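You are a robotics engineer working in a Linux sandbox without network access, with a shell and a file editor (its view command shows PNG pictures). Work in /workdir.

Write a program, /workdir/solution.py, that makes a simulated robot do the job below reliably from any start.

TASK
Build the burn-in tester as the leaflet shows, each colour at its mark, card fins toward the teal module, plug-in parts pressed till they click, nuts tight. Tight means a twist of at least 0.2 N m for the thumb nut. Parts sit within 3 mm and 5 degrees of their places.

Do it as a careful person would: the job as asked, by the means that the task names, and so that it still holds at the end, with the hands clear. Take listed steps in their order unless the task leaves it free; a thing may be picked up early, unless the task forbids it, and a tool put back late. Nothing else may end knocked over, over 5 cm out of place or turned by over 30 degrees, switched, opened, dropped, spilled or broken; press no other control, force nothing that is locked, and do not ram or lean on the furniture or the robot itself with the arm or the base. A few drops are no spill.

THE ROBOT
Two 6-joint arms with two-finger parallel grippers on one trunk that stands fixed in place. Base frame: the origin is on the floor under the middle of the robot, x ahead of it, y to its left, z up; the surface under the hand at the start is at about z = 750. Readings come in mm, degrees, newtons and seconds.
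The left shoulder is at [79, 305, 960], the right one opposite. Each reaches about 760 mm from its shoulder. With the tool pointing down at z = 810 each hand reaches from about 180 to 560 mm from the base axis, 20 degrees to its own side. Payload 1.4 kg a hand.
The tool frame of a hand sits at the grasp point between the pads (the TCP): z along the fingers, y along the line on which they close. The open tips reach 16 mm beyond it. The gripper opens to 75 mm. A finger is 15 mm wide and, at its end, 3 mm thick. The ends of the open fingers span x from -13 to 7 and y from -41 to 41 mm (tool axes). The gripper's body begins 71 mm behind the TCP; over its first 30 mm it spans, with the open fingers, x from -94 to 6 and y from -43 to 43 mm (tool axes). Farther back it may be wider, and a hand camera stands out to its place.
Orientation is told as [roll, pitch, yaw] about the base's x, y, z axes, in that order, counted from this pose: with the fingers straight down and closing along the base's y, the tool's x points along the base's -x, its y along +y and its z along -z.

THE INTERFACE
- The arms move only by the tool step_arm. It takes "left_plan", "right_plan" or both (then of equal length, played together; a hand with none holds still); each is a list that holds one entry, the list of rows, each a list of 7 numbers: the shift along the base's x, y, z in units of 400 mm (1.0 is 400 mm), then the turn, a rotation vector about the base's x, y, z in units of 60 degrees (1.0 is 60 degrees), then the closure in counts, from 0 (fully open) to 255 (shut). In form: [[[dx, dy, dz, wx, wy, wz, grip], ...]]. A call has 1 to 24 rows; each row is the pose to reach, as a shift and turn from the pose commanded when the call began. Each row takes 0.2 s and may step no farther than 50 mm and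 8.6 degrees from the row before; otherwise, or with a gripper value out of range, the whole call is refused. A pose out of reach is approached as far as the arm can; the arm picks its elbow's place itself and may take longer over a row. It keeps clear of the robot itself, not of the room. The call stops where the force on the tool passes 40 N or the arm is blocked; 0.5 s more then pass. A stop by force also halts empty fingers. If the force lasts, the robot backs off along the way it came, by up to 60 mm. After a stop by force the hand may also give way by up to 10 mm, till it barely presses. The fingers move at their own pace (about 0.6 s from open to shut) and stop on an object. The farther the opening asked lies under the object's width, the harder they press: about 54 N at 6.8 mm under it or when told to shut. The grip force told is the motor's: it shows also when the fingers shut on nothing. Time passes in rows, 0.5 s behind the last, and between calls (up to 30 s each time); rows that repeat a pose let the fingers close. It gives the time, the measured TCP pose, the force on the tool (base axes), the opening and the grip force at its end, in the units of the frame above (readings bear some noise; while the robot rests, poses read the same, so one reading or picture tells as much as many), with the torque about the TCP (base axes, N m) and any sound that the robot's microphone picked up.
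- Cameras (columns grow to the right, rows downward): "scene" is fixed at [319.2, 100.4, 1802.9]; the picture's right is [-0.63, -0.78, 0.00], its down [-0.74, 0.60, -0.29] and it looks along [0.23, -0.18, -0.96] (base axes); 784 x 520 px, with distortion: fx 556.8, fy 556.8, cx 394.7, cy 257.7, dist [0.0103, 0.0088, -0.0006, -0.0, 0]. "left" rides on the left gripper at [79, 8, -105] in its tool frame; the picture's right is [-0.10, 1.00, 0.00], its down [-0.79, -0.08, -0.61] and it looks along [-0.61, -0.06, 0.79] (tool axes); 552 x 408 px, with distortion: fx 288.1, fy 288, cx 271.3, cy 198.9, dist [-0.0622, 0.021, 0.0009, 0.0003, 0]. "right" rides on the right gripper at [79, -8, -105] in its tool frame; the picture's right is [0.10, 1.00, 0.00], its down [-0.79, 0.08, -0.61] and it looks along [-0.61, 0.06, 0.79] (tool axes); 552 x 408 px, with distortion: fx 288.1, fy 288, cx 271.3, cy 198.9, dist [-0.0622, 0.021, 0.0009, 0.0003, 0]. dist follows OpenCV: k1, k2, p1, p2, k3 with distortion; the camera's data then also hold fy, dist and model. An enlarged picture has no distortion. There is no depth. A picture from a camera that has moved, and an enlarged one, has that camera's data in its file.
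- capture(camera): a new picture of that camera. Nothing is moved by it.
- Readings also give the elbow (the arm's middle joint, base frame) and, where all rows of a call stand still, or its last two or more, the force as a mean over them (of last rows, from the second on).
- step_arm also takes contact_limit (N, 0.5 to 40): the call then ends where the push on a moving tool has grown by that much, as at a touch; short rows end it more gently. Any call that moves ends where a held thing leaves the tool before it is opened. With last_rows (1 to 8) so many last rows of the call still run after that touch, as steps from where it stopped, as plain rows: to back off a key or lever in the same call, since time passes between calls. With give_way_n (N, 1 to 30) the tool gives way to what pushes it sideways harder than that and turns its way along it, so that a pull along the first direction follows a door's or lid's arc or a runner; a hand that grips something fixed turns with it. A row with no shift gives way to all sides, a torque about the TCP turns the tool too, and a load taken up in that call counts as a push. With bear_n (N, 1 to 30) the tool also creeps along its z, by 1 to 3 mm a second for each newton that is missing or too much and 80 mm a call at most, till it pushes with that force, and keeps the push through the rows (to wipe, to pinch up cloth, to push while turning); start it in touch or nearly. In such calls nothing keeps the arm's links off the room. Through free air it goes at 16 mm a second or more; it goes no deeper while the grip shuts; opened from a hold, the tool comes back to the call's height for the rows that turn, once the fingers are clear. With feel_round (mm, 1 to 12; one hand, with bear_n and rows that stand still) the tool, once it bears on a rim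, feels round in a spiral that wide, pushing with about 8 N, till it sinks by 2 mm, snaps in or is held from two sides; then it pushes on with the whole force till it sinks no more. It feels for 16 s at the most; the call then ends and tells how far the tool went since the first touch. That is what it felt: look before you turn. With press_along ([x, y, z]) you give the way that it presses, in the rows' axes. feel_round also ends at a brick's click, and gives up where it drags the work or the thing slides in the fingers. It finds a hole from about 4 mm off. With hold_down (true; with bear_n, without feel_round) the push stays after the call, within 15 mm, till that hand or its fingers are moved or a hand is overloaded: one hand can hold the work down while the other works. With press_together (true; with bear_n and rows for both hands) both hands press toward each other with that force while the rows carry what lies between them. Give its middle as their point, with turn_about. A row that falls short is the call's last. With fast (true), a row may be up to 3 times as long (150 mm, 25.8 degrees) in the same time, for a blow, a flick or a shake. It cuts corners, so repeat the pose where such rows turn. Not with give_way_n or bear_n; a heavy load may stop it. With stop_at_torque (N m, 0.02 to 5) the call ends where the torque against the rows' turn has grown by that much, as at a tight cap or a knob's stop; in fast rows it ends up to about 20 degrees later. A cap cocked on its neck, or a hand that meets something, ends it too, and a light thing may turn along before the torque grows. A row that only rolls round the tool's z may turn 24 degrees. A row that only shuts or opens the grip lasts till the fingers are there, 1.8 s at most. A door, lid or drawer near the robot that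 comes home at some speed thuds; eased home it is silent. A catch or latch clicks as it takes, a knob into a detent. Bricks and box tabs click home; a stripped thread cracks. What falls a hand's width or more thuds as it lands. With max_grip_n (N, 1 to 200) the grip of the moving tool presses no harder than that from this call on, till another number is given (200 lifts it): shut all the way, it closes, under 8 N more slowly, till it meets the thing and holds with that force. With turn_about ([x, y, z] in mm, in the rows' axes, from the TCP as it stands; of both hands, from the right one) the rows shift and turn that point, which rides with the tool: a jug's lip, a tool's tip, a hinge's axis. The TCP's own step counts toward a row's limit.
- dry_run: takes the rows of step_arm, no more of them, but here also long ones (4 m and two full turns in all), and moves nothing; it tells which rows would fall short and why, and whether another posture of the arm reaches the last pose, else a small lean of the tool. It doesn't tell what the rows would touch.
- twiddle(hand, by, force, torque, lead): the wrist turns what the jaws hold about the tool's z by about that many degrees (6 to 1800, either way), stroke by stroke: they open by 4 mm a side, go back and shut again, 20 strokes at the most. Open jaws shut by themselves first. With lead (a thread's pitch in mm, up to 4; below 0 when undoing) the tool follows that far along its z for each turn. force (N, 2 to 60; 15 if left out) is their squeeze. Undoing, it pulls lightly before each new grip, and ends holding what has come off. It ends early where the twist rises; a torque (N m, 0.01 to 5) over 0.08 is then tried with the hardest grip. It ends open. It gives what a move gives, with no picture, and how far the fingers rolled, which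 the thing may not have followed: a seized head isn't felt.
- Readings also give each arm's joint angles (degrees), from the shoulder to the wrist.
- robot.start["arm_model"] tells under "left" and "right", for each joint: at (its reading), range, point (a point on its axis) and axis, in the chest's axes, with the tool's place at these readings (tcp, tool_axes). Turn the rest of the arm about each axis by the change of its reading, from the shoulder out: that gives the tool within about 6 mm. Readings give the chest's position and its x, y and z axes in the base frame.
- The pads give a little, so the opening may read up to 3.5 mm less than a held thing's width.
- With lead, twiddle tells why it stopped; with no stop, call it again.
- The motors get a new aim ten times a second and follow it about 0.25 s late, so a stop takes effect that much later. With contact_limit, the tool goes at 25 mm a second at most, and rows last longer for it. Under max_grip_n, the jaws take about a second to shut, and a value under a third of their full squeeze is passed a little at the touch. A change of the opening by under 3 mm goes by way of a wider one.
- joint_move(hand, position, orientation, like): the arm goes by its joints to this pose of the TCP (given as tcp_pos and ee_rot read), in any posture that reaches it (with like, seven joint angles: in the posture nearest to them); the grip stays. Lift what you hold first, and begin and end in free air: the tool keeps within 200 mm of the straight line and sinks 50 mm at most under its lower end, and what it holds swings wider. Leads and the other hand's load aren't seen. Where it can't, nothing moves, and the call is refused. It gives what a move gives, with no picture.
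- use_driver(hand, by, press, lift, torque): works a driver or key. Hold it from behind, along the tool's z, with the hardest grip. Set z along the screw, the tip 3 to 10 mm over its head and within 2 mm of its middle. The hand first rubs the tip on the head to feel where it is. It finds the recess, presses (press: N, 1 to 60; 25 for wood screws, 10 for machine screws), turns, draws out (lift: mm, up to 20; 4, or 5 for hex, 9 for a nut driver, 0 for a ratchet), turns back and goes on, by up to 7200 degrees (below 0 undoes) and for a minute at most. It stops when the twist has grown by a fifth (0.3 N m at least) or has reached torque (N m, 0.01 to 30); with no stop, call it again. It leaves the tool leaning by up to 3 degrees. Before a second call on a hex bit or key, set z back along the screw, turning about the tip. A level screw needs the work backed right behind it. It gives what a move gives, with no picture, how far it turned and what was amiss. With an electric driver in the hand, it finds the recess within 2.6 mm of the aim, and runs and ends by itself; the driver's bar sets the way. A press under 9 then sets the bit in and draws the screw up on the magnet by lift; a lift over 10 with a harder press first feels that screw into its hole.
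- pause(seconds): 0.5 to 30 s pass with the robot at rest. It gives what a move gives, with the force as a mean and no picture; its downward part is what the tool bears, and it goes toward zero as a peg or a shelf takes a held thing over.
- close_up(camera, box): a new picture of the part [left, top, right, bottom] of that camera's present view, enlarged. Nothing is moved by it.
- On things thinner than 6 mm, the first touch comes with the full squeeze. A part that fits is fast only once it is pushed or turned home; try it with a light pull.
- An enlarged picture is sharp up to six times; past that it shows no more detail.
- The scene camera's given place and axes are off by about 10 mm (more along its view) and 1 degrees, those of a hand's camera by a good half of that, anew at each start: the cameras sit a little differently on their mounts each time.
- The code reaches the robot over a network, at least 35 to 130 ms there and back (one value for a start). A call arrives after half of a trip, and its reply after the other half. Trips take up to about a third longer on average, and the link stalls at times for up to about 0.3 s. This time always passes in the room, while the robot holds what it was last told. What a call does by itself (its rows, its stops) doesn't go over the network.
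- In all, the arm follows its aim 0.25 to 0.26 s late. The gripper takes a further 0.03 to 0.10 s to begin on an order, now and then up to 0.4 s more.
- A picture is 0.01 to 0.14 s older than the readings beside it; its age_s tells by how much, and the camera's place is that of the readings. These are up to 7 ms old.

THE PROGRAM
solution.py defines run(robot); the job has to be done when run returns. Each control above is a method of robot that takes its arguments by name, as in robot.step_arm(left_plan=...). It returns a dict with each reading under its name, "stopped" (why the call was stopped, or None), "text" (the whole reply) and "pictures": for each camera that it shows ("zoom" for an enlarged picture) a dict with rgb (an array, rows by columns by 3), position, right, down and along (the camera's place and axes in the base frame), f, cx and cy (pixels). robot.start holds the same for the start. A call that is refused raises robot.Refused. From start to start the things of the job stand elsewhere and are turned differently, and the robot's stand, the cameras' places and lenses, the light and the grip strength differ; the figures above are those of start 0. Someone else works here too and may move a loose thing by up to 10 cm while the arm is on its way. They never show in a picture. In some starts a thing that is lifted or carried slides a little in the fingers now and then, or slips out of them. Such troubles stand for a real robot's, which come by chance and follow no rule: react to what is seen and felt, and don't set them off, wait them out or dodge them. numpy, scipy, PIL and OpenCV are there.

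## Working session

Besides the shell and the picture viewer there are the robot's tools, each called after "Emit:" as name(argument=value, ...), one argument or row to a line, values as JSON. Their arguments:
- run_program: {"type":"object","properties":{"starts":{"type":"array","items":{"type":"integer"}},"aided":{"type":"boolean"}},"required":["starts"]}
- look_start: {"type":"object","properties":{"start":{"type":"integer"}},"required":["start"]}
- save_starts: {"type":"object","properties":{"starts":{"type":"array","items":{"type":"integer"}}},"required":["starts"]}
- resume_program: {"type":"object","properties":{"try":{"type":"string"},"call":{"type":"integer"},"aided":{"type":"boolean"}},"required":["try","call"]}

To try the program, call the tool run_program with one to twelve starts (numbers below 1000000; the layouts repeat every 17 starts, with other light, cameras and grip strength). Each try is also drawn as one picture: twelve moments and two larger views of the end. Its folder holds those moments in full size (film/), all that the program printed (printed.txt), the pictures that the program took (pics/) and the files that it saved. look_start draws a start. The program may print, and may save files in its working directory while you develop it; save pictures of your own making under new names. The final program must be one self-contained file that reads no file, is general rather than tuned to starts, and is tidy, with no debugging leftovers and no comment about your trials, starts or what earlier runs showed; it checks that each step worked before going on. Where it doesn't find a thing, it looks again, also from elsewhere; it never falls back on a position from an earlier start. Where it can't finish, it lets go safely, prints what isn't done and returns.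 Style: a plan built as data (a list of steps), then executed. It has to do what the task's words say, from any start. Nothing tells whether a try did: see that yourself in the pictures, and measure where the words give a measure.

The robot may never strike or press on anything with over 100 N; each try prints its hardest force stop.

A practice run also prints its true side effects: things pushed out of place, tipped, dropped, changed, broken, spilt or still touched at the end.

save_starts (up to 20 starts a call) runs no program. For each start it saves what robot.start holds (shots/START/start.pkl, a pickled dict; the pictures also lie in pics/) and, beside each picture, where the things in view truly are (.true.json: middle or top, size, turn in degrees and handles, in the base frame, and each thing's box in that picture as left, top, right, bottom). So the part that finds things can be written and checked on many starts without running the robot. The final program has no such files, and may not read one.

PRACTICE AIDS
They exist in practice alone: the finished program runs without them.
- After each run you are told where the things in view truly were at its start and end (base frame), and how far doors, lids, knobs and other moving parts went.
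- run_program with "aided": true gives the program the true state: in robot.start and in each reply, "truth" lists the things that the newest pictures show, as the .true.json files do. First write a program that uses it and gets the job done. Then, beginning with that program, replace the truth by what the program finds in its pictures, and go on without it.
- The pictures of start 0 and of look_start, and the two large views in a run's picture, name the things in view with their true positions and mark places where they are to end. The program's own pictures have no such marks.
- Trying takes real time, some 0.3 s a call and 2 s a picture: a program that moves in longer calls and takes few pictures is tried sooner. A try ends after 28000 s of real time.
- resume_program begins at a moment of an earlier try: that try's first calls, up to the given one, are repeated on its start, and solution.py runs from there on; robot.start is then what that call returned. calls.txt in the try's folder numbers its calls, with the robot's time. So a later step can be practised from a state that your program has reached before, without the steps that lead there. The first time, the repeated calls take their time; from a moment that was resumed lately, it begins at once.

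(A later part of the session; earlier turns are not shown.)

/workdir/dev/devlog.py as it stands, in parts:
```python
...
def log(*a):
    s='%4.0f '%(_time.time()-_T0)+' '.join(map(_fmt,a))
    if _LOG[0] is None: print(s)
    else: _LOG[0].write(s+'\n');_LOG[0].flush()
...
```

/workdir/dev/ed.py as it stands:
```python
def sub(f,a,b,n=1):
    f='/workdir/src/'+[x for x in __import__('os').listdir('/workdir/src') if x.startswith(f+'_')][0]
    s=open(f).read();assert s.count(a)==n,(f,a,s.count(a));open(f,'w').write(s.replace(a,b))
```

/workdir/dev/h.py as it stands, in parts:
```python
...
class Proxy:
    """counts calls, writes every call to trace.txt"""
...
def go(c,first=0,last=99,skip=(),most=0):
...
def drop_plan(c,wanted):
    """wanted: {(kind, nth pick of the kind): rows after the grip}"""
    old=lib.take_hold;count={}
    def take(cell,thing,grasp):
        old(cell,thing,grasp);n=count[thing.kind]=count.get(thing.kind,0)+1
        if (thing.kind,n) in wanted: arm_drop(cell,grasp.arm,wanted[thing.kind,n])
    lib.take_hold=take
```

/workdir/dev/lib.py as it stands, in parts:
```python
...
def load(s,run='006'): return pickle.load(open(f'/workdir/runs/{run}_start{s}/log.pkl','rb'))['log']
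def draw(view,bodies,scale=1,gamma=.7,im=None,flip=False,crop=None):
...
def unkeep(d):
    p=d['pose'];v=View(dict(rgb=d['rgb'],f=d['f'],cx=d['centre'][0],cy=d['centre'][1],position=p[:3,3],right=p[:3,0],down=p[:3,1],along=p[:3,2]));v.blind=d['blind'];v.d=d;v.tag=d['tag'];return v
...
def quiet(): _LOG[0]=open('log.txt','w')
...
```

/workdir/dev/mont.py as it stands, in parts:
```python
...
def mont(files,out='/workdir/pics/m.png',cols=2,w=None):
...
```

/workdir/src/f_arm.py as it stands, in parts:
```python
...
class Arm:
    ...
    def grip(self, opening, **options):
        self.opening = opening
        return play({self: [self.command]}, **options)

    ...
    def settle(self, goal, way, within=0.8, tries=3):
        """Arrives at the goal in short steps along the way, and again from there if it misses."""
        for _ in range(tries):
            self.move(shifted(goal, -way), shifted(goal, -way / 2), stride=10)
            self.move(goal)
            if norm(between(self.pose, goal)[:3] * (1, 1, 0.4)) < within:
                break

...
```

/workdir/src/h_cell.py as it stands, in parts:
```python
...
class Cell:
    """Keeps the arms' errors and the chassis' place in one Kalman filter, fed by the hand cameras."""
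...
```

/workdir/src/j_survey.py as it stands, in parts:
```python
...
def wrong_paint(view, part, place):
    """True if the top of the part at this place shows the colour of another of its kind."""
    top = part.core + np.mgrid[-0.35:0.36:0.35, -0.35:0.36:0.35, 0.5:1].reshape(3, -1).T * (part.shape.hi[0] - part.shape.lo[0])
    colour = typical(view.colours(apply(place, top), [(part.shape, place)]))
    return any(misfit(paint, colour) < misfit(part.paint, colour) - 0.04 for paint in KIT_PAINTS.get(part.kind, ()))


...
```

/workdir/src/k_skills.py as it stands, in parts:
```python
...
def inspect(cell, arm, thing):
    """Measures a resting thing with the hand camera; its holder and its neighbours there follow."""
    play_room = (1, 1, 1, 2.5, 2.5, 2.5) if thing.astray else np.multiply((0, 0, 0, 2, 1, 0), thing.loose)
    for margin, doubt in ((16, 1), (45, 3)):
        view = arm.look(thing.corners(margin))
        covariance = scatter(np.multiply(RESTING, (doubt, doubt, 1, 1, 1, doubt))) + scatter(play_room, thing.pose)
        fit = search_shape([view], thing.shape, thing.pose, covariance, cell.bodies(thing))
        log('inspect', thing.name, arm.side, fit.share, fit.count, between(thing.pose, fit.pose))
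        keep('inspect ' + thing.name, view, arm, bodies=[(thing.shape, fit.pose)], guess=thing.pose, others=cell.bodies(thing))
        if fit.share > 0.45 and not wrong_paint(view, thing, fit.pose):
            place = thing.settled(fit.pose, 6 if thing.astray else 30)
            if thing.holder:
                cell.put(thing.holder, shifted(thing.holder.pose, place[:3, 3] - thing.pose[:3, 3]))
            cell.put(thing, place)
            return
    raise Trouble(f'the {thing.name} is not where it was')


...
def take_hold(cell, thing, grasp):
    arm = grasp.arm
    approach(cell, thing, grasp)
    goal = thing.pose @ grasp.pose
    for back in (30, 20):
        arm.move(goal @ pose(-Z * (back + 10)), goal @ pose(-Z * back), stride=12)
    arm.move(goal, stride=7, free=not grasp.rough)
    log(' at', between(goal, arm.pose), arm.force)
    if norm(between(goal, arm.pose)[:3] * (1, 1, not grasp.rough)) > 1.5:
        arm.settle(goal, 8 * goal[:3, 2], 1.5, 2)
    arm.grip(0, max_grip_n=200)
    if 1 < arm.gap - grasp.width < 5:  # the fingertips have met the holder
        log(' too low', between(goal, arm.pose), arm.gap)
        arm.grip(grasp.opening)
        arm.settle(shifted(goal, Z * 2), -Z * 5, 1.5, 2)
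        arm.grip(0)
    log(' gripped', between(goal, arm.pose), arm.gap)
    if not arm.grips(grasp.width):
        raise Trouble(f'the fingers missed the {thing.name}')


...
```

```bash
cd /workdir; cat src/f_arm.py src/e_hand.py
```

```text
# ---------------------------------------------------------------- one arm

BASE, OFFSETS, MOUNT, SLACK = slice(0, 6), slice(6, 12), slice(12, 18), slice(18, 24)
SAFE_HEIGHT = TABLE + 122
STAND = (190.0, 880.0)  # a hand and its camera have to be farther ahead or higher than this
SILL = (245.0, 105.0)  # nearer than this, a hand has to keep so far from the wall, where a window sill stands out
STRIDE = 38.0
FRICTION = np.array([0.17, 0.35, 0.27, 0.25, 0.28, 0.22])  # degrees by which a moving joint trails its command
BIAS = np.array([4, 4, 4, 1, 1, 1])  # the most by which the hand is taken to sag from its command
STIFFNESS = np.array([1400, 1400, 1400, 180, 180, 180])  # N mm per degree
ERROR_SPREAD = np.r_[3, 3, 4, 0.2, 0.2, 0.2, 1, 2, 3, 4, 4, 4, 2, 2, 2, 0.8, 0.8, 0.8, 0.8, 0.8, 0.8, 0.15, 0.15, 0.15]


class Trouble(Exception):
    """A step did not work out."""


class Arm:
    """One arm and its camera. Its pose is that of the real fingers: the reading plus the estimated errors."""

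    def __init__(self, robot, side):
        self.robot, self.side = robot, side
        self.chain = Chain(robot.start['arm_model'][side], np.array([0, 0, 960.0]))
        self.errors = np.zeros(len(ERROR_SPREAD))
        self.travelled, self.clicks, self.barred = 0.0, 0, []
        self.adrift = False  # after a call was cut short, the commanded pose is only roughly known
        self.reading = None
        self.take(robot.start)
        self.command, self.aimed, (self.lead, self.bias), self.wall = self.reading, self.reading, np.zeros((2, 6)), -np.inf
        self.opening, self.held, self.grasp, self.gripped, self.in_hand = self.gap, None, None, None, None
        self.lens = View(robot.start['pictures'][side])
        self.given_camera = inv(self.reading) @ self.lens.pose
        self.camera = self.given_camera

    def take(self, reply):
        turn = Rotation.from_euler('xyz', reply[self.side + '_ee_rot'], degrees=True).as_matrix()
        before, self.reading = self.reading, pose(reply[self.side + '_tcp_pos'], turn @ DOWN)
        if before is not None:
            self.travelled += norm(between(before, self.reading) * (1, 1, 1, 3, 3, 3))
        self.gap = reply[self.side + '_finger_gap']
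        self.force = np.array(reply[self.side + '_contact_force'])
        self.torque = np.array(reply[self.side + '_torque'])
        self.text = reply.get('text', '')
        self.stopped = reply.get('stopped')
        self.clicks += 'snap' in self.text

    def _base(self):
        return nudged(pose((*self.chain.base, 960)), self.errors[BASE]) @ pose((*-self.chain.base, -960))

    def _bent(self, tool, offsets):
        angles = self.chain.inverse(tool)[0]
        return self.chain.forward(angles + offsets)[0] @ inv(self.chain.forward(angles)[0]) @ tool

    def real(self, reading):
        tool = self._base() @ self._bent(reading, self.errors[OFFSETS]) @ nudged(np.eye(4), self.errors[MOUNT])
        return nudged(tool, self.errors[SLACK])

    def nominal(self, tool):
        """The pose that a faultless arm would have at the joint angles of this real pose."""
        return inv(self._base()) @ nudged(tool, -self.errors[SLACK]) @ inv(nudged(np.eye(4), self.errors[MOUNT]))

    def reading_for(self, tool):
        return self._bent(self.nominal(tool), -self.errors[OFFSETS])

    @property
    def pose(self):
        return self.real(self.reading)

    def room(self, tool):
        """How far the pose is from the limits of the arm's stretch and joints, from the robot's body and from the wall."""
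        angles, room = self.chain.inverse(self.nominal(tool))
        if room < 0:
            return room
        angles = angles - self.errors[OFFSETS]
        reading, joints, _ = self.chain.forward(angles)
        bulk = apply(reading, (*HAND_BOUNDS[:2], self.given_camera[:3, 3]))
        body = min(2 * (bulk[:, [0, 2]] - STAND).max(1).min(), np.linalg.norm(bulk - joints[1], axis=1).min() - 80)
        hand = apply(tool, HAND_BOUNDS)[:, :2] - (0, self.wall)
        aside = min(joints[2:, 1].min() - 50 - self.wall, hand[:, 1].min(), (hand - SILL).max(1).min())
        return min(room, self.chain.margin(angles), body, aside)

    def outlines(self):
        """Convex pieces that hold the hand and the arm's links."""
        joints = self.chain.forward(self.chain.inverse(self.reading)[0])[1]
        return [apply(self.pose, gripper_points(self.gap, self.camera)),
                *((joints[link, None] + 48 * CUBE).reshape(-1, 3) for link in ([1, 2], [2, 3], [3, 5]))]

    def sensitivity(self, point):
        """How the hand's pose, taken about a point, changes with each of the errors."""
        tool, angles = self.pose, self.chain.inverse(self.reading)[0] + self.errors[OFFSETS]
        return np.hstack([lever(pose((*self.chain.base, 960)), point), self.chain.jacobian(angles, point),
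                          lever(tool, point), lever(pose(tool[:3, 3]), point)])

    def commands(self, path, stride, turn=7.0, bearing=(0, 0, 0)):
        """Poses to command that lead through the path in spite of the joints' friction, bearing with a force."""
        self.aimed, before, commands = self.reading, self.chain.inverse(self.reading)[0], []
        for goal in map(self.reading_for, path):
            twist = between(self.aimed, goal)
            count = max(1, int(np.ceil(max(norm(twist[:3]) / stride, norm(twist[3:]) / turn))))
            for row in steps(self.aimed, goal, count):
                angles = self.chain.inverse(row)[0]
                self.lead, before = np.clip(self.lead + 2 * (angles - before), -FRICTION, FRICTION), angles
                commands.append(self.strained(row, bearing))
            self.aimed = goal
        return commands

    def strained(self, reading, force):
        """The command under which the soft joints, held at the reading, bear on the pads with the force."""
        levers = self.chain.jacobian(self.chain.inverse(reading)[0], apply(reading, PAD))[:3]
        return nudged(self._bent(reading, self.lead + np.degrees(levers.T @ force) / STIFFNESS), self.bias)

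    def learn_bias(self):
        """Takes the miss of a move through free air into later commands; a large one is put down to the commanded pose."""
        miss = between(self.reading, self.aimed)
        bias = self.bias + 0.6 * miss
        if self.adrift or (np.abs(bias) > BIAS).any():
            log('  resync', self.side, miss, self.bias)
            self.bias, self.adrift = np.zeros(6), False
            self.command = self.strained(self.reading, np.zeros(3))
        else:
            log('  miss', self.side, miss, self.bias)
            self.bias = bias

    def encode(self, commands):
        closure = float(np.clip(255 * (1 - self.opening / OPEN), 0, 255))
        return [[[*map(float, between(self.command, c) / (400, 400, 400, 60, 60, 60)), closure] for c in commands]]

    def move(self, *path, stride=STRIDE, free=True, force=None, **options):
        """Follows the path in straight lines and ends bearing with the force; false if cut short."""
        if force is None:
            return move_together({self: path}, stride, free, **options)
        commands = self.commands(path, stride)
        return play({self: commands + steps(commands[-1], self.strained(self.reading_for(path[-1]), force), 2)}, **options)

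    def push(self, force, goal=None):
        reading = self.reading if goal is None else self.reading_for(goal)
        rows = steps(self.command, self.strained(reading, force), 3)
        done = play({self: rows})
        if not done and not self.stopped:
            self.command = rows[1]
        return done

    def twist(self, torque):
        """Adds so much torque about the upright, in N m, to what the hand bears with."""
        axes = self.chain.jacobian(self.chain.inverse(self.command)[0])[5]
        return play({self: steps(self.command, self._bent(self.command, 1000 * torque * axes / STIFFNESS), 2)})

    def roll(self, path, opening, turn, bearing=(0, 0, 0), **options):
        """Opens or shuts the fingers, then follows a path that mainly turns, by so many degrees a row."""
        self.opening = opening
        return play({self: [self.command, *self.commands(path, STRIDE, turn + 2, bearing)]}, fast=turn > 7, **options)

    def relax(self):
        """Takes the strain off the hand where it is."""
        self.lead = np.zeros(6)
        self.push(np.zeros(3))

    def grip(self, opening, **options):
        self.opening = opening
        return play({self: [self.command]}, **options)

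    def grips(self, width):
        return -3.5 < self.gap - width < 1.5

    def check_held(self):
        if self.held and not self.grips(self.grasp.width):
            part, self.held = self.held, None
            part.leave(self.pose @ self.in_hand, lost=True)
            raise Trouble(f'the {part.name} slipped out of the fingers')

    def sweep(self, start, goal):
        """Poses from start to goal that swing round the shoulder with evenly turning wrist joints."""
        ends = np.array([self.chain.polar(p) for p in (start, goal)])
        change, twist = ends[1] - ends[0], between(start, goal)
        count = 1 + int(max(norm(twist[:3]) / 33, norm(twist[3:]) / 6, np.abs(change[3:]).max() / 7))
        return [self.chain.from_polar(ends[0] + change * (k + 1) / count) for k in range(count)]

    def inward(self, place):
        """The level direction from a place toward the shoulder."""
        return np.r_[self.chain.base - place[:2, 3], 0] / norm(self.chain.base - place[:2, 3])

    def eased(self, tool, room=12):
        """The pose tipped, or else drawn in or out, as little as it takes to lie well within reach."""
        inward = self.inward(tool)
        for draw in sorted(range(195, -121, -15), key=abs):
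            for tip in sorted(range(-30, 31, 2), key=abs):
                eased = nudged(tool, np.r_[draw * inward, tip * np.cross(Z, inward)])
                if self.room(eased) >= room:
                    return eased
        return tool

    def raised(self, tool, over=None):
        """The pose lifted till the hand and what it holds clear everything on the bench, or else the bodies given."""
        points = gripper_points(max(self.opening, self.gap), self.camera)
        if self.held:
            points = np.r_[points, apply(self.in_hand, self.held.shape.points[::5])]
        eased = tool
        for _ in range(3):
            placed = apply(eased, points)
            lift = ((SAFE_HEIGHT if over is None else skyline(placed, over)) - placed[:, 2]).max()
            tool = shifted(tool, Z * max(0.0, lift))
            eased = self.eased(tool)
        return eased

    def travel(self, goal, over=None):
        """Up, across and down to the goal; no higher than it takes if the bodies to pass over are given."""
        for last_try in (False, True):
            start, end = self.raised(self.pose, over), self.raised(goal, over)
            across = [self.raised(tool if over is None else shifted(tool, -Z * 100), over) for tool in self.sweep(start, end)]
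            if self.move(start, *across[:-1], end, goal):
                break
            if self.stopped or last_try:
                self.barred.append(goal)
                raise Trouble(f'the {self.side} arm was stopped on its way')
        if norm(between(self.pose, goal)[:3]) > 6:
            self.move(goal)

    def settle(self, goal, way, within=0.8, tries=3):
        """Arrives at the goal in short steps along the way, and again from there if it misses."""
        for _ in range(tries):
            self.move(shifted(goal, -way), shifted(goal, -way / 2), stride=10)
            self.move(goal)
            if norm(between(self.pose, goal)[:3] * (1, 1, 0.4)) < within:
                break

    def look(self, points=None, zoom=3.0):
        """A picture from the hand camera, enlarged round the points, with the gripper blanked out."""
        if points is None:
            picture = self.robot.capture(camera=self.side)['pictures'][self.side]
        else:
            self.lens.pose = self.pose @ self.camera
            picture = enlarge(self.robot, self.side, self.lens, points, zoom)
        view = View(picture)
        self.reading = view.pose @ inv(self.given_camera)
        view.pose, view.gap = self.camera, self.gap
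        view.blank(gripper_outlines(self.gap))
        view.pose = self.pose @ self.camera
        return view

    def find_fingers(self):
        """Measures where the camera sits by the fingers' outline at two openings; true if it matched."""
        views, self.camera = [], self.given_camera
        for opening in (40.0, OPEN):
            self.grip(opening)
            view = self.look(apply(self.pose, [(6, y, z) for y in (-62, 62) for z in (-25, 30)]))
            view.pose, view.blind = self.given_camera, view.blind * 0
            views.insert(0, view)
        fits = [fit_shape(views[::turn], Fingers, np.eye(4), scatter((10, 10, 10, 0.4, 0.3, 0.4)), (), 60, (12, 8, 5, 3, 2),
                          pose(depth * self.given_camera[:3, 2])) for turn in (1, -1) for depth in (0, -10, 10, -20, 20)]
        best = max(fits, key=lambda fit: fit.share)
        self.camera = inv(best.pose) @ self.given_camera
        log(self.side, 'fingers', best.share, between(np.eye(4), best.pose))
        return best.share > 0.7


def play(commands, **options):
    """Sends each arm's commands, all arms together; false if a call was cut short."""
    rows = {arm: [] for arm in commands}
    for arm, poses in commands.items():
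        for last, goal in zip([arm.command, *poses], poses):
            twist = between(last, goal)
            count = 1 + int(max(norm(twist[:3]) / 48, norm(twist[3:]) / 8.3) / (3 if options.get('fast') else 1))
            rows[arm] += steps(last, goal, count)
    count = max(map(len, rows.values()))
    for first in range(0, count, 24):
        parts = {arm: (r + r[-1:] * (count - len(r)))[first:first + 24] for arm, r in rows.items()}
        reply = next(iter(rows)).robot.step_arm(**{arm.side + '_plan': arm.encode(p) for arm, p in parts.items()}, **options)
        short = bool(reply['stopped']) or 'out of reach' in reply['text']
        for arm, part in parts.items():
            arm.take(reply)
            arm.command = part[-1]
            if short:
                arm.command, arm.bias, arm.adrift = arm.reading, np.zeros(6), True
            arm.check_held()
        if short:
            return False
    return True


def move_together(paths, stride=STRIDE, free=True, **options):
    """Leads each arm through its path; free says that nothing is touched on the way."""
    arrived = play({arm: arm.commands(path, stride) for arm, path in paths.items()}, **options)
    for arm in paths if arrived and free else ():
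        arm.learn_bias()
    return arrived


def enlarge(robot, camera, whole, points, zoom):
    """A close-up of the camera's whole view that holds the points, enlarged by zoom at the most."""
    size, pixels = whole.size, whole.project(points)
    low, high = np.clip(pixels.min(0), 0, size), np.clip(pixels.max(0), 0, size)
    half = size * np.clip(((high - low) / size).max(), 1 / zoom, 1) / 2
    middle = np.clip((low + high) / 2, half, size - half)
    return robot.close_up(camera=camera, box=[int(v) for v in (*(middle - half), *(middle + half))])['pictures']['zoom']


# ---------------------------------------------------------------- the gripper

OPEN, TIP = 75.0, 16.0
PAD = np.array([0.0, 0.0, 8.0])
FINGER = np.array([(16, -4, 2.5), (3, -15.5, 5.2), (-8, -26, 7.3), (-27, -45, 15), (-45, -72, 22.7), (-52, -94, 26),
                   (-66, -94, 30)])  # z, far x, thickness
CAMERA_BOX = np.mgrid[-13:13:4j, -13:13:4j, -24:2:4j].reshape(3, -1).T
HAND_BOUNDS = np.array([(-94, -55, -80), (-94, 55, -80), (100, 0, -110), (0, -45, TIP), (0, 45, TIP)])
FINGER_OUTLINE = (((6, 3.46, 13.5), (6, 7.08, -5.9), 24, 1), ((6, 8.08, -10.9), (6, 22.66, -45), 14, 1),
                  ((6, 0.7, 15.8), (6, 1.5, 15.8), 6, 1), ((-4.74, 0, 15), (-15.5, 0, 2.77), 14, -1),
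                  ((-17.5, 0, 0.27), (-32.8, 0, -25), 10, -1))


def finger_sections(gap, side, heights):
    """Corners of one finger's cross-sections, in the tool's frame."""
    far, thick = (np.interp(heights, FINGER[::-1, 0], FINGER[::-1, k]) for k in (1, 2))
    return np.array([[(x, side * (gap / 2 + y), z) for x in (a, 6) for y in (0, t)] for z, a, t in zip(heights, far, thick)])


def gripper_outlines(gap):
    """Convex pieces of the gripper that the hand camera sees."""
    pieces = [np.array([(x, y, z) for x in (-94, 7) for y in (-gap / 2 - 36, gap / 2 + 36) for z in (-62, -100)])]
    for side in (1, -1):
        sections = finger_sections(gap, side, FINGER[:, 0])
        pieces += [sections[k:k + 2].reshape(-1, 3) for k in range(len(sections) - 1)]
    return pieces


@lru_cache(maxsize=None)
def jaw_points(gap):
    """Points over the fingers, the body and the wrist, in the tool's frame."""
    points = []
    for side in (1, -1):
        for a, b, c, d in finger_sections(gap, side, np.r_[16:-10:-4, -12:-66:-5]):
            count = int((c[0] - a[0]) / 5) + 2
            points += [np.linspace(a, c, count), np.linspace(b, d, count), np.linspace(a, b, 5)[1:-1], [(c + d) / 2]]
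    wide = max(43, gap / 2 + 30)
    points.append(np.mgrid[-94:6:15j, -wide:wide:15j, -64:-101:2j].reshape(3, -1).T)
    ring = 38 * np.array([(np.cos(a), np.sin(a), 0) for a in np.arange(16) * np.pi / 8])
    return np.concatenate(points + [ring + (-44, 0, z) for z in (-120, -150, -180, -210, -250)])


def gripper_points(gap, camera):
    """Points over the whole gripper with its camera, in the tool's frame."""
    stalk = np.linspace(camera[:3, 3] - 10 * camera[:3, 2], (-10, 0, -125), 12)
    return np.concatenate([jaw_points(round(gap, 1)), apply(camera, CAMERA_BOX), stalk])


def clearance(points, bodies):
    """The least distance from the points to the table and the bodies; negative inside them."""
    least = points[:, 2].min() - TABLE
    for shape, place in bodies:
        local = apply(inv(place), points)
        near = local[np.all((local > shape.low - 25) & (local < shape.high + 25), axis=1)][:, None]
        if len(near):
            outside = np.maximum(shape.lo - near, near - shape.hi)
            least = min(least, (np.linalg.norm(np.maximum(outside, 0), axis=2) + np.minimum(outside.max(2), 0)).min())
    return float(least)


def skyline(points, bodies):
    """How high each of the points has to be to pass safely over the bodies near it."""
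    heights = np.full(len(points), TABLE + 45)
    for shape, place in bodies:
        corners = apply(place, shape.corners)
        near = np.all((points > corners.min(0) - 40)[:, :2] & (points < corners.max(0) + 40)[:, :2], axis=1)
        heights[near] = np.maximum(heights[near], corners[:, 2].max() + 20)
    return heights


class FingerEdges(Edges):
    """The dark fingers' outline against what lies behind them."""

    def __init__(self, view, place):
        points, ways = [], []
        for side in (1, -1):
            for a, b, count, sense in FINGER_OUTLINE[:5 if view.gap > 60 else 3]:
                a, b = (np.add(p, (0, view.gap / 2, 0)) * (1, side, 1) for p in (a, b))
                points.append(np.linspace(a, b, count))
                ways.append(np.tile((b - a) / norm(b - a) * side * sense, (count, 1)))
        points, ways = np.concatenate(points), np.concatenate(ways)
        keep = view.sees(view.project(apply(place, points)), 6)
        self.view, self.points, self.ways, self.count = view, points[keep], ways[keep], int(keep.sum())
        self.painted, self.step = np.ones(self.count, bool), np.full((self.count, 3), 100.0)
        self.outward, self.scale = np.zeros((2, self.count))

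    def learn_colours(self, place):
        """The fingers are darker than nearly everything, so the nominal step stays."""


class Fingers:
    @staticmethod
    def edges(view, place, others):
        return FingerEdges(view, place)
```

```bash
cd /workdir; cat > /tmp/t3.py <<'EOF'
from h import *
ims=[]
for f in ['031_start45/kept/029','033_start26/kept/041','035_start54/kept/100']:
    v=unkeep(pickle.load(open('/workdir/runs/'+f+'.pkl','rb')));ims.append(draw(v,v.d['bodies'],flip=True))
mont(ims,cols=3,w=450)
EOF
dev/py /tmp/t3.py; grep -v miss runs/035_start54/log.txt | grep -n -A26 "STEP 15" | cut -c1-170
```

```text
309:1004 #### STEP 15 fit fuse 5 of 5
310-1004 CHECKPOINT 15 407
311-1004 ==  orange fuse right 5.10 12 0.00
312-1015 inspect orange fuse right 0.96 84 [-0.6 0.2 0.2 -1.1 -0.0 0.1]
313-1017   resync right [-0.8 2.2 -0.8 0.3 0.3 0.2] [-2.5 -2.5 -4.0 -0.4 -0.4 -0.2]
314-1019  at [-1.5 0.6 -0.3 0.5 0.4 -0.0] [-2.6 0.2 -0.6]
315-1022  gripped [3.5 0.6 3.0 0.1 -0.6 0.0] 4.20
316-1024  lifted 4.20
317-1029  in hand 0.96 57 [0.2 -0.6 -0.1 1.3 -0.1 -0.2]
318-1030 right chassis 0.87 337 [-1.0 2.9 -0.4 0.4 0.5 0.1] 6.39
319-1035  in hand 0.90 58 [0.3 -0.6 -0.3 1.7 0.0 -0.1]
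320-1037 right chassis 0.82 349 [0.2 0.3 -1.0 0.1 0.1 0.1] 1.26
321-1049  settled [0.0 0.0 0.0] [0.9 -0.2 11.4 -0.2 -0.3 0.1]
322-1052  down [1.2 1.0 6.5 0.1 -0.2 -0.0] [-1.0 -0.7 5.2] 4
323-1055  press [0.6 0.9 5.8 0.3 0.1 -0.1] [0.4 0.4 8.7] 0
324-1058  press [-0.7 0.7 4.7 0.3 0.4 -0.0] [-0.9 -1.5 14.5] 0
325-1061  press [-4.2 -0.3 -1.8 0.1 1.3 0.1] [-0.1 -0.1 17.2] 1
326-1064  hops 0
327-1070 right chassis 0.81 449 [0.3 0.1 0.7 0.3 -0.1 0.0] 1.59
328-1070  SEATED orange fuse 0.90 [-0.9 -0.2 -0.5 -0.6 1.9 -0.3]
329-1070  RESULT [] [340.0 -119.8 773.6]
330-1070 #### STEP 16 fit fuse 4 of 5
331-1070 CHECKPOINT 16 436
332-1070 ==  purple fuse right 5.10 12 0.00
333-1075 inspect purple fuse right 0.69 74 [-5.6 0.2 -0.7 -0.6 -0.4 -4.5]
334-1078  at [0.2 0.0 0.3 -0.1 -0.1 0.0] [1.8 0.0 0.5]
335-1080  gripped [0.1 -0.1 0.0 -0.1 -0.0 0.0] 4.50
```

View /workdir/pics/m.png

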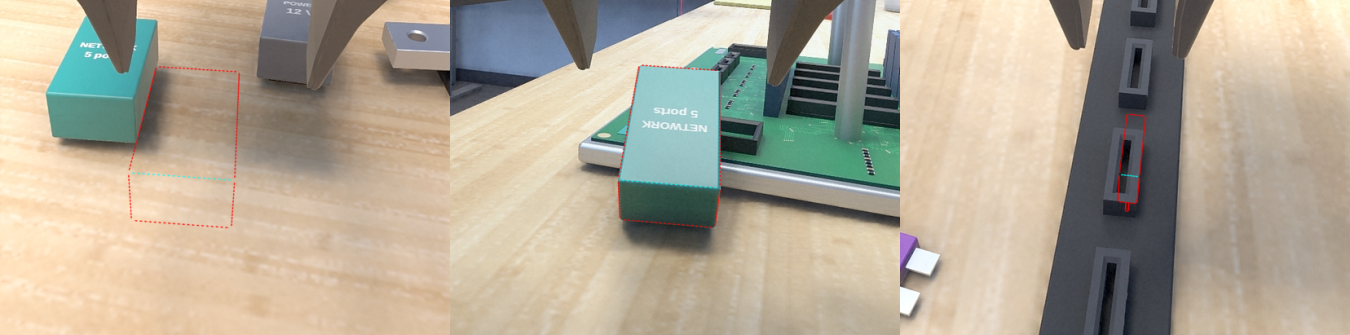

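```bash
cd /workdir; cat > /tmp/e3.py <<'EOF'
from ed import sub
sub('k',"""        if fit.share > 0.45 and not wrong_paint(view, thing, fit.pose):
""","""        mixed_up = thing.holder and thing.misses < 2 and wrong_paint(view, thing, fit.pose)
        if fit.share > 0.45 and not mixed_up:
""")
sub('k',"""        arm.settle(goal, 8 * goal[:3, 2], 1.5, 2)
    arm.grip(0, max_grip_n=200)
""","""        arm.settle(goal, 8 * goal[:3, 2], 1.5)
    if thing.kind == 'fuse':  # slowly at first, so as not to jolt the strip
        arm.grip(0, max_grip_n=5)
    arm.grip(0, max_grip_n=200)
""")
EOF
dev/py /tmp/e3.py
cat > solution.py <<'EOF'
import sys;sys.path.insert(0,'/workdir/dev')
from h import *
import lib
def run(robot):
    quiet();lib.CAP[0]=2700
    c=Cell(Proxy(robot));k=int(abs(robot.start['right_tcp_pos'][0])*10+.5)
    if not c.scene_serves: return go(c)
    rows=(3,6,9,13,17,22)[k%6];log('PLAN',rows);drop_plan(c,{('bar',1+(k//6)%3//2):rows})
    go(c,0,21,skip=range(8,20))
EOF
cat src/i_plan.py
```

```text
# ---------------------------------------------------------------- choosing grasps

STANDOFF = 55.0
DRAG = 65.0
PINCH = Grip(0, 8.4, 10, 8, 0, -6, (-64, 64))
WORK_X, WORK_Y = 398.0, -45.0  # where the chassis has to stand for upright hands to reach both studs
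STEEP_TILTS = (*range(0, 30, 6), *range(30, 55), 58, 62, 66, 70)

# a pose of a part, how far it is lifted from there, by how much the fingers open there at the most,
# how hard it is pressed there and whether the closing line is levelled for it
Station = namedtuple('Station', 'pose lift spare press level', defaults=(25, OPEN, 0, False))


class Grasp:
    """A pose of the tool in the part's frame; level is that pose once the shut fingers have set the part square."""

    def __init__(self, arm, grip, turn, tilt, cant=0.0, swivel=0.0, rough=False):
        self.arm, self.tilt, self.cant, self.width = arm, tilt, cant, grip.width
        self.rough = rough or bool(cant)  # the fingertips may graze what the part lies on
        self.opening = min(OPEN, grip.width + grip.spare + 0.7 * abs(swivel))
        self.pose, self.level = (pose(Z * grip.height, rot(Z * (grip.yaw + turn + yaw)) @ rot(X * slope) @ aim(0, tilt))
                                 @ pose(Z * (grip.depth - TIP)) for slope, yaw in ((cant, swivel), (0, 0)))
        self.cost = grip.cost + abs(cant) + abs(swivel) + (0 if rough else 0.5 * abs(tilt - 12))

    def like(self, other):
        return self.arm is other.arm and norm(rotvec(self.pose @ inv(other.pose))) < 10

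    def suits(self, lie):
        """Whether the gripper clears the table when the part lies on it that way."""
        tool = flat(0, 0, 0, TABLE + 3 * bool(self.cant)) @ lie @ self.level
        return tool[2, 2] < -0.3 and crowding_cost(self.arm, tool, self.opening, [], -1.5) < np.inf


def grasps_of(part, arms, exact=True):
    """The grasps that are good for fitting the part or, if not exact, at least for moving it."""
    grasps = [Grasp(arm, grip, turn + flip, tilt, cant) for arm in arms for grip in part.grips for turn in part.turns
              for flip in (0, 180) for tilt in (part.tilts if exact else STEEP_TILTS)
              for cant in grip.cants if not (exact and cant)]
    if part.astray and (part.loose or not exact):
        tilts = range(-42, 61, 2) if exact or part.kind == 'bar' else range(-180, 180, 2)
        grasps += [Grasp(arm, shallower, flip, tilt, 0, swivel, True) for arm in arms for grip in part.rescues
                   for shallower in (grip, grip._replace(cost=grip.cost + 12, depth=grip.depth - 2))
                   for flip in (0, 180) for tilt in tilts for swivel in grip.swivels]
    return grasps


def reach_cost(arm, tool, station):
    """How hard it is for the arm to get to the tool's pose, to press there and to get away; infinite if it can't."""
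    room = arm.room(tool) if tool[2, 2] < -0.2 else 0
    least = room if room < 3 else min(room, arm.room(shifted(tool, Z * station.lift)), arm.room(tool @ pose(-Z * STANDOFF)))
    if least < (7 if station.press else 3):
        return np.inf
    pressing = arm.room(arm.real(arm.strained(arm.reading_for(tool), -Z * station.press))) if station.press else room
    barred = sum(norm(between(tool, goal) * (1, 1, 1, 6, 6, 6)) < 100 for goal in arm.barred)
    return max(0.0, 35 - room) ** 2 / 25 + 5 * max(0.0, 10 - least) + max(0.0, -pressing) + 60 * barred


def crowding_cost(arm, tool, opening, bodies, least):
    """How near the gripper comes to other things there and on its way there; infinite if it hits them."""
    points = gripper_points(opening, arm.camera)
    tips = points[:, 2] > -12
    near = clearance(apply(tool, points[tips]), bodies)
    if near <= least:
        return np.inf
    far = clearance(np.r_[apply(tool, points[~tips]), apply(tool @ pose(-Z * STANDOFF), points)], bodies)
    return np.inf if far < 1.5 else 3 * max(0.0, 2.5 - near) + 2 * max(0.0, 10 - far) + 10 * max(0.0, 3 - far)


def rank(grasps, stations, bodies):
    """Cost and grasp, cheapest first, of those that work at every station."""
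    queue = [(grasp.cost, k, 0) for k, grasp in enumerate(grasps)]
    heapq.heapify(queue)
    while queue:
        cost, k, checks = heapq.heappop(queue)
        if checks == 2 * len(stations):
            yield cost, grasps[k]
            continue
        grasp, station = grasps[k], stations[checks % len(stations)]
        tool = station.pose @ (grasp.level if station.level else grasp.pose)
        if checks < len(stations):
            cost += reach_cost(grasp.arm, tool, station)
        else:
            opening = min(grasp.opening, grasp.width + station.spare)
            cost += crowding_cost(grasp.arm, tool, opening, bodies, -2.0 if grasp.cant else -1.0 if grasp.rough else 0.3)
        if cost < np.inf:
            heapq.heappush(queue, (cost, k, checks + 1))


def best_grasp(grasps, stations, bodies):
    return next(rank(grasps, stations, bodies), (np.inf, None))


def workable(grasps, stations, bodies, count, lie):
    """The cheapest few grasps, unlike each other, that suit the lie and work at the stations."""
    found = []
    for _, grasp in rank([grasp for grasp in grasps if grasp.suits(lie)], stations, bodies):
        if not any(map(grasp.like, found)):
            found.append(grasp)
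        if len(found) == count:
            break
    return found


def free_spots(cell, part, lie, near):
    """For each spot on the front of the bench, the nearest first, the part's poses in that lie that have room round them."""
    spots, bodies = np.mgrid[290:561:30, -430:351:30].reshape(2, -1).T, cell.obstacles(part)
    outline = apply(lie, part.shape.corners)
    low, high = outline.min(0) - 28, outline.max(0) + 28
    footprint = np.mgrid[low[0]:high[0]:8j, low[1]:high[1]:12j, 10:11].reshape(3, -1).T
    for spot in sorted(spots, key=lambda spot: norm(spot - near)):
        places = [flat(*spot, yaw) for yaw in range(0, 360, 15)]
        yield [place @ lie for place in places if apply(place, footprint)[:, 0].min() > cell.front + 15
               and clearance(apply(place, footprint), bodies) > 8]


def plan_move(cell, part, lie, firsts, seconds, onward):
    """A first grasp and a place where it lays the part in that lie, for one of the second grasps to take it onward."""
    origin, bodies, best = Station(part.pose), cell.obstacles(part), (np.inf, None, None)
    firsts = workable(firsts, [origin], bodies, 4, lie)
    if firsts:
        bases = [grasps[0].arm.chain.base for grasps in (firsts, seconds if onward else firsts)]
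        least = best_grasp(firsts, [origin], bodies)[0] + best_grasp(seconds, onward, bodies)[0] + 30 * part.astray
        for tried, places in enumerate(free_spots(cell, part, lie, np.mean(bases, axis=0) * (0, 1) + (380, 0))):
            for place in places:
                cost, first = best_grasp(firsts, [origin, Station(shifted(place, Z * 3), level=True)], bodies)
                if cost < best[0]:
                    cost += best_grasp(seconds, [Station(place), *onward], bodies)[0]
                    best = min(best, (cost, first, place), key=itemgetter(0))
            if best[0] < least + 5 + tried / 2:
                break
    return best[1:]


def plan_staging(cell, part, arms, goal):
    """A grasp that takes the part and a place to lay it down, from which it reaches the goal in the fewest further moves."""
    movers, bodies = grasps_of(part, cell.arms.values(), False), cell.obstacles(part)
    wanted, onward = grasps_of(part, arms), [goal]
    lies = dict(enumerate(part.lies if part.astray else part.lies[:not part.loose]))
    while wanted:
        reached = []
        for key in list(lies):
            seconds = workable(wanted, onward, bodies, 8, lies[key])
            if seconds:
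                reached.append(lies.pop(key))
                grasp, place = plan_move(cell, part, reached[-1], movers, seconds, onward)
                if grasp:
                    return grasp, place
        wanted, onward = [grasp for grasp in movers if lies and any(map(grasp.suits, reached))], []
    return None, None


def plan_dragging(cell, part):
    """A grasp on the near edge of a nut's rim, with the hand on its side for the sake of reach."""
    grasps = [Grasp(arm, PINCH, turn, 0, cant) for arm in cell.arms.values() for turn in range(0, 360, 4) for cant in PINCH.cants]
    for _, grasp in rank(grasps, [Station(part.pose, 12)], cell.obstacles(part)):
        way = [shifted(part.pose, DRAG * share * grasp.arm.inward(part.pose)) for share in (0.5, 1)]
        if best_grasp([grasp], [Station(place, 12) for place in way], cell.obstacles(part))[1]:
            return grasp
    return None


def find_lane(cell):
    """The least room on the roomiest way that brings the chassis to where both arms can work, and that way."""
    chassis = cell.chassis
    (x, y), yaw = chassis.pose[:2, 3], yaw_of(chassis.pose)
    xs, ys = np.linspace(x, WORK_X, int(abs(x - WORK_X) / 10) + 2), y + np.arange(-120, 121, 4.0)
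    points = np.concatenate([apply(t.pose, t.shape.points[::3]) for t in cell.things
                             if t.pose is not None and chassis not in (t, t.holder)])
    aside = np.abs(points[:, 1] - ys[:, None]) - chassis.shape.high[1]
    room = np.array([np.maximum(np.abs(points[:, 0] - x) - chassis.shape.high[0], aside).min(1) for x in xs])
    penalty = np.maximum(35 - room, 0) ** 2 / 10 + 20 * np.maximum(8 - room, 0) ** 2
    swerve = np.where(np.abs(ys - ys[:, None]) < 13, (ys - ys[:, None]) ** 2 / 8, np.inf)
    cost, origins = np.where(ys == y, 0, np.inf), []
    for row in penalty[1:]:
        origins.append((cost + swerve).argmin(1))
        cost = (cost + swerve).min(1) + row
    columns = [(cost + 4 * penalty[-1] + (ys - WORK_Y) ** 2 / 100).argmin()]
    for origin in origins[:0:-1]:
        columns.insert(0, origin[columns[0]])
    way = [flat(*stop) for stop in zip(xs[1:], ys[columns], np.linspace(yaw, 0, len(columns) + 1)[1:])]
    return room[np.arange(1, len(xs)), columns].min(), way
```

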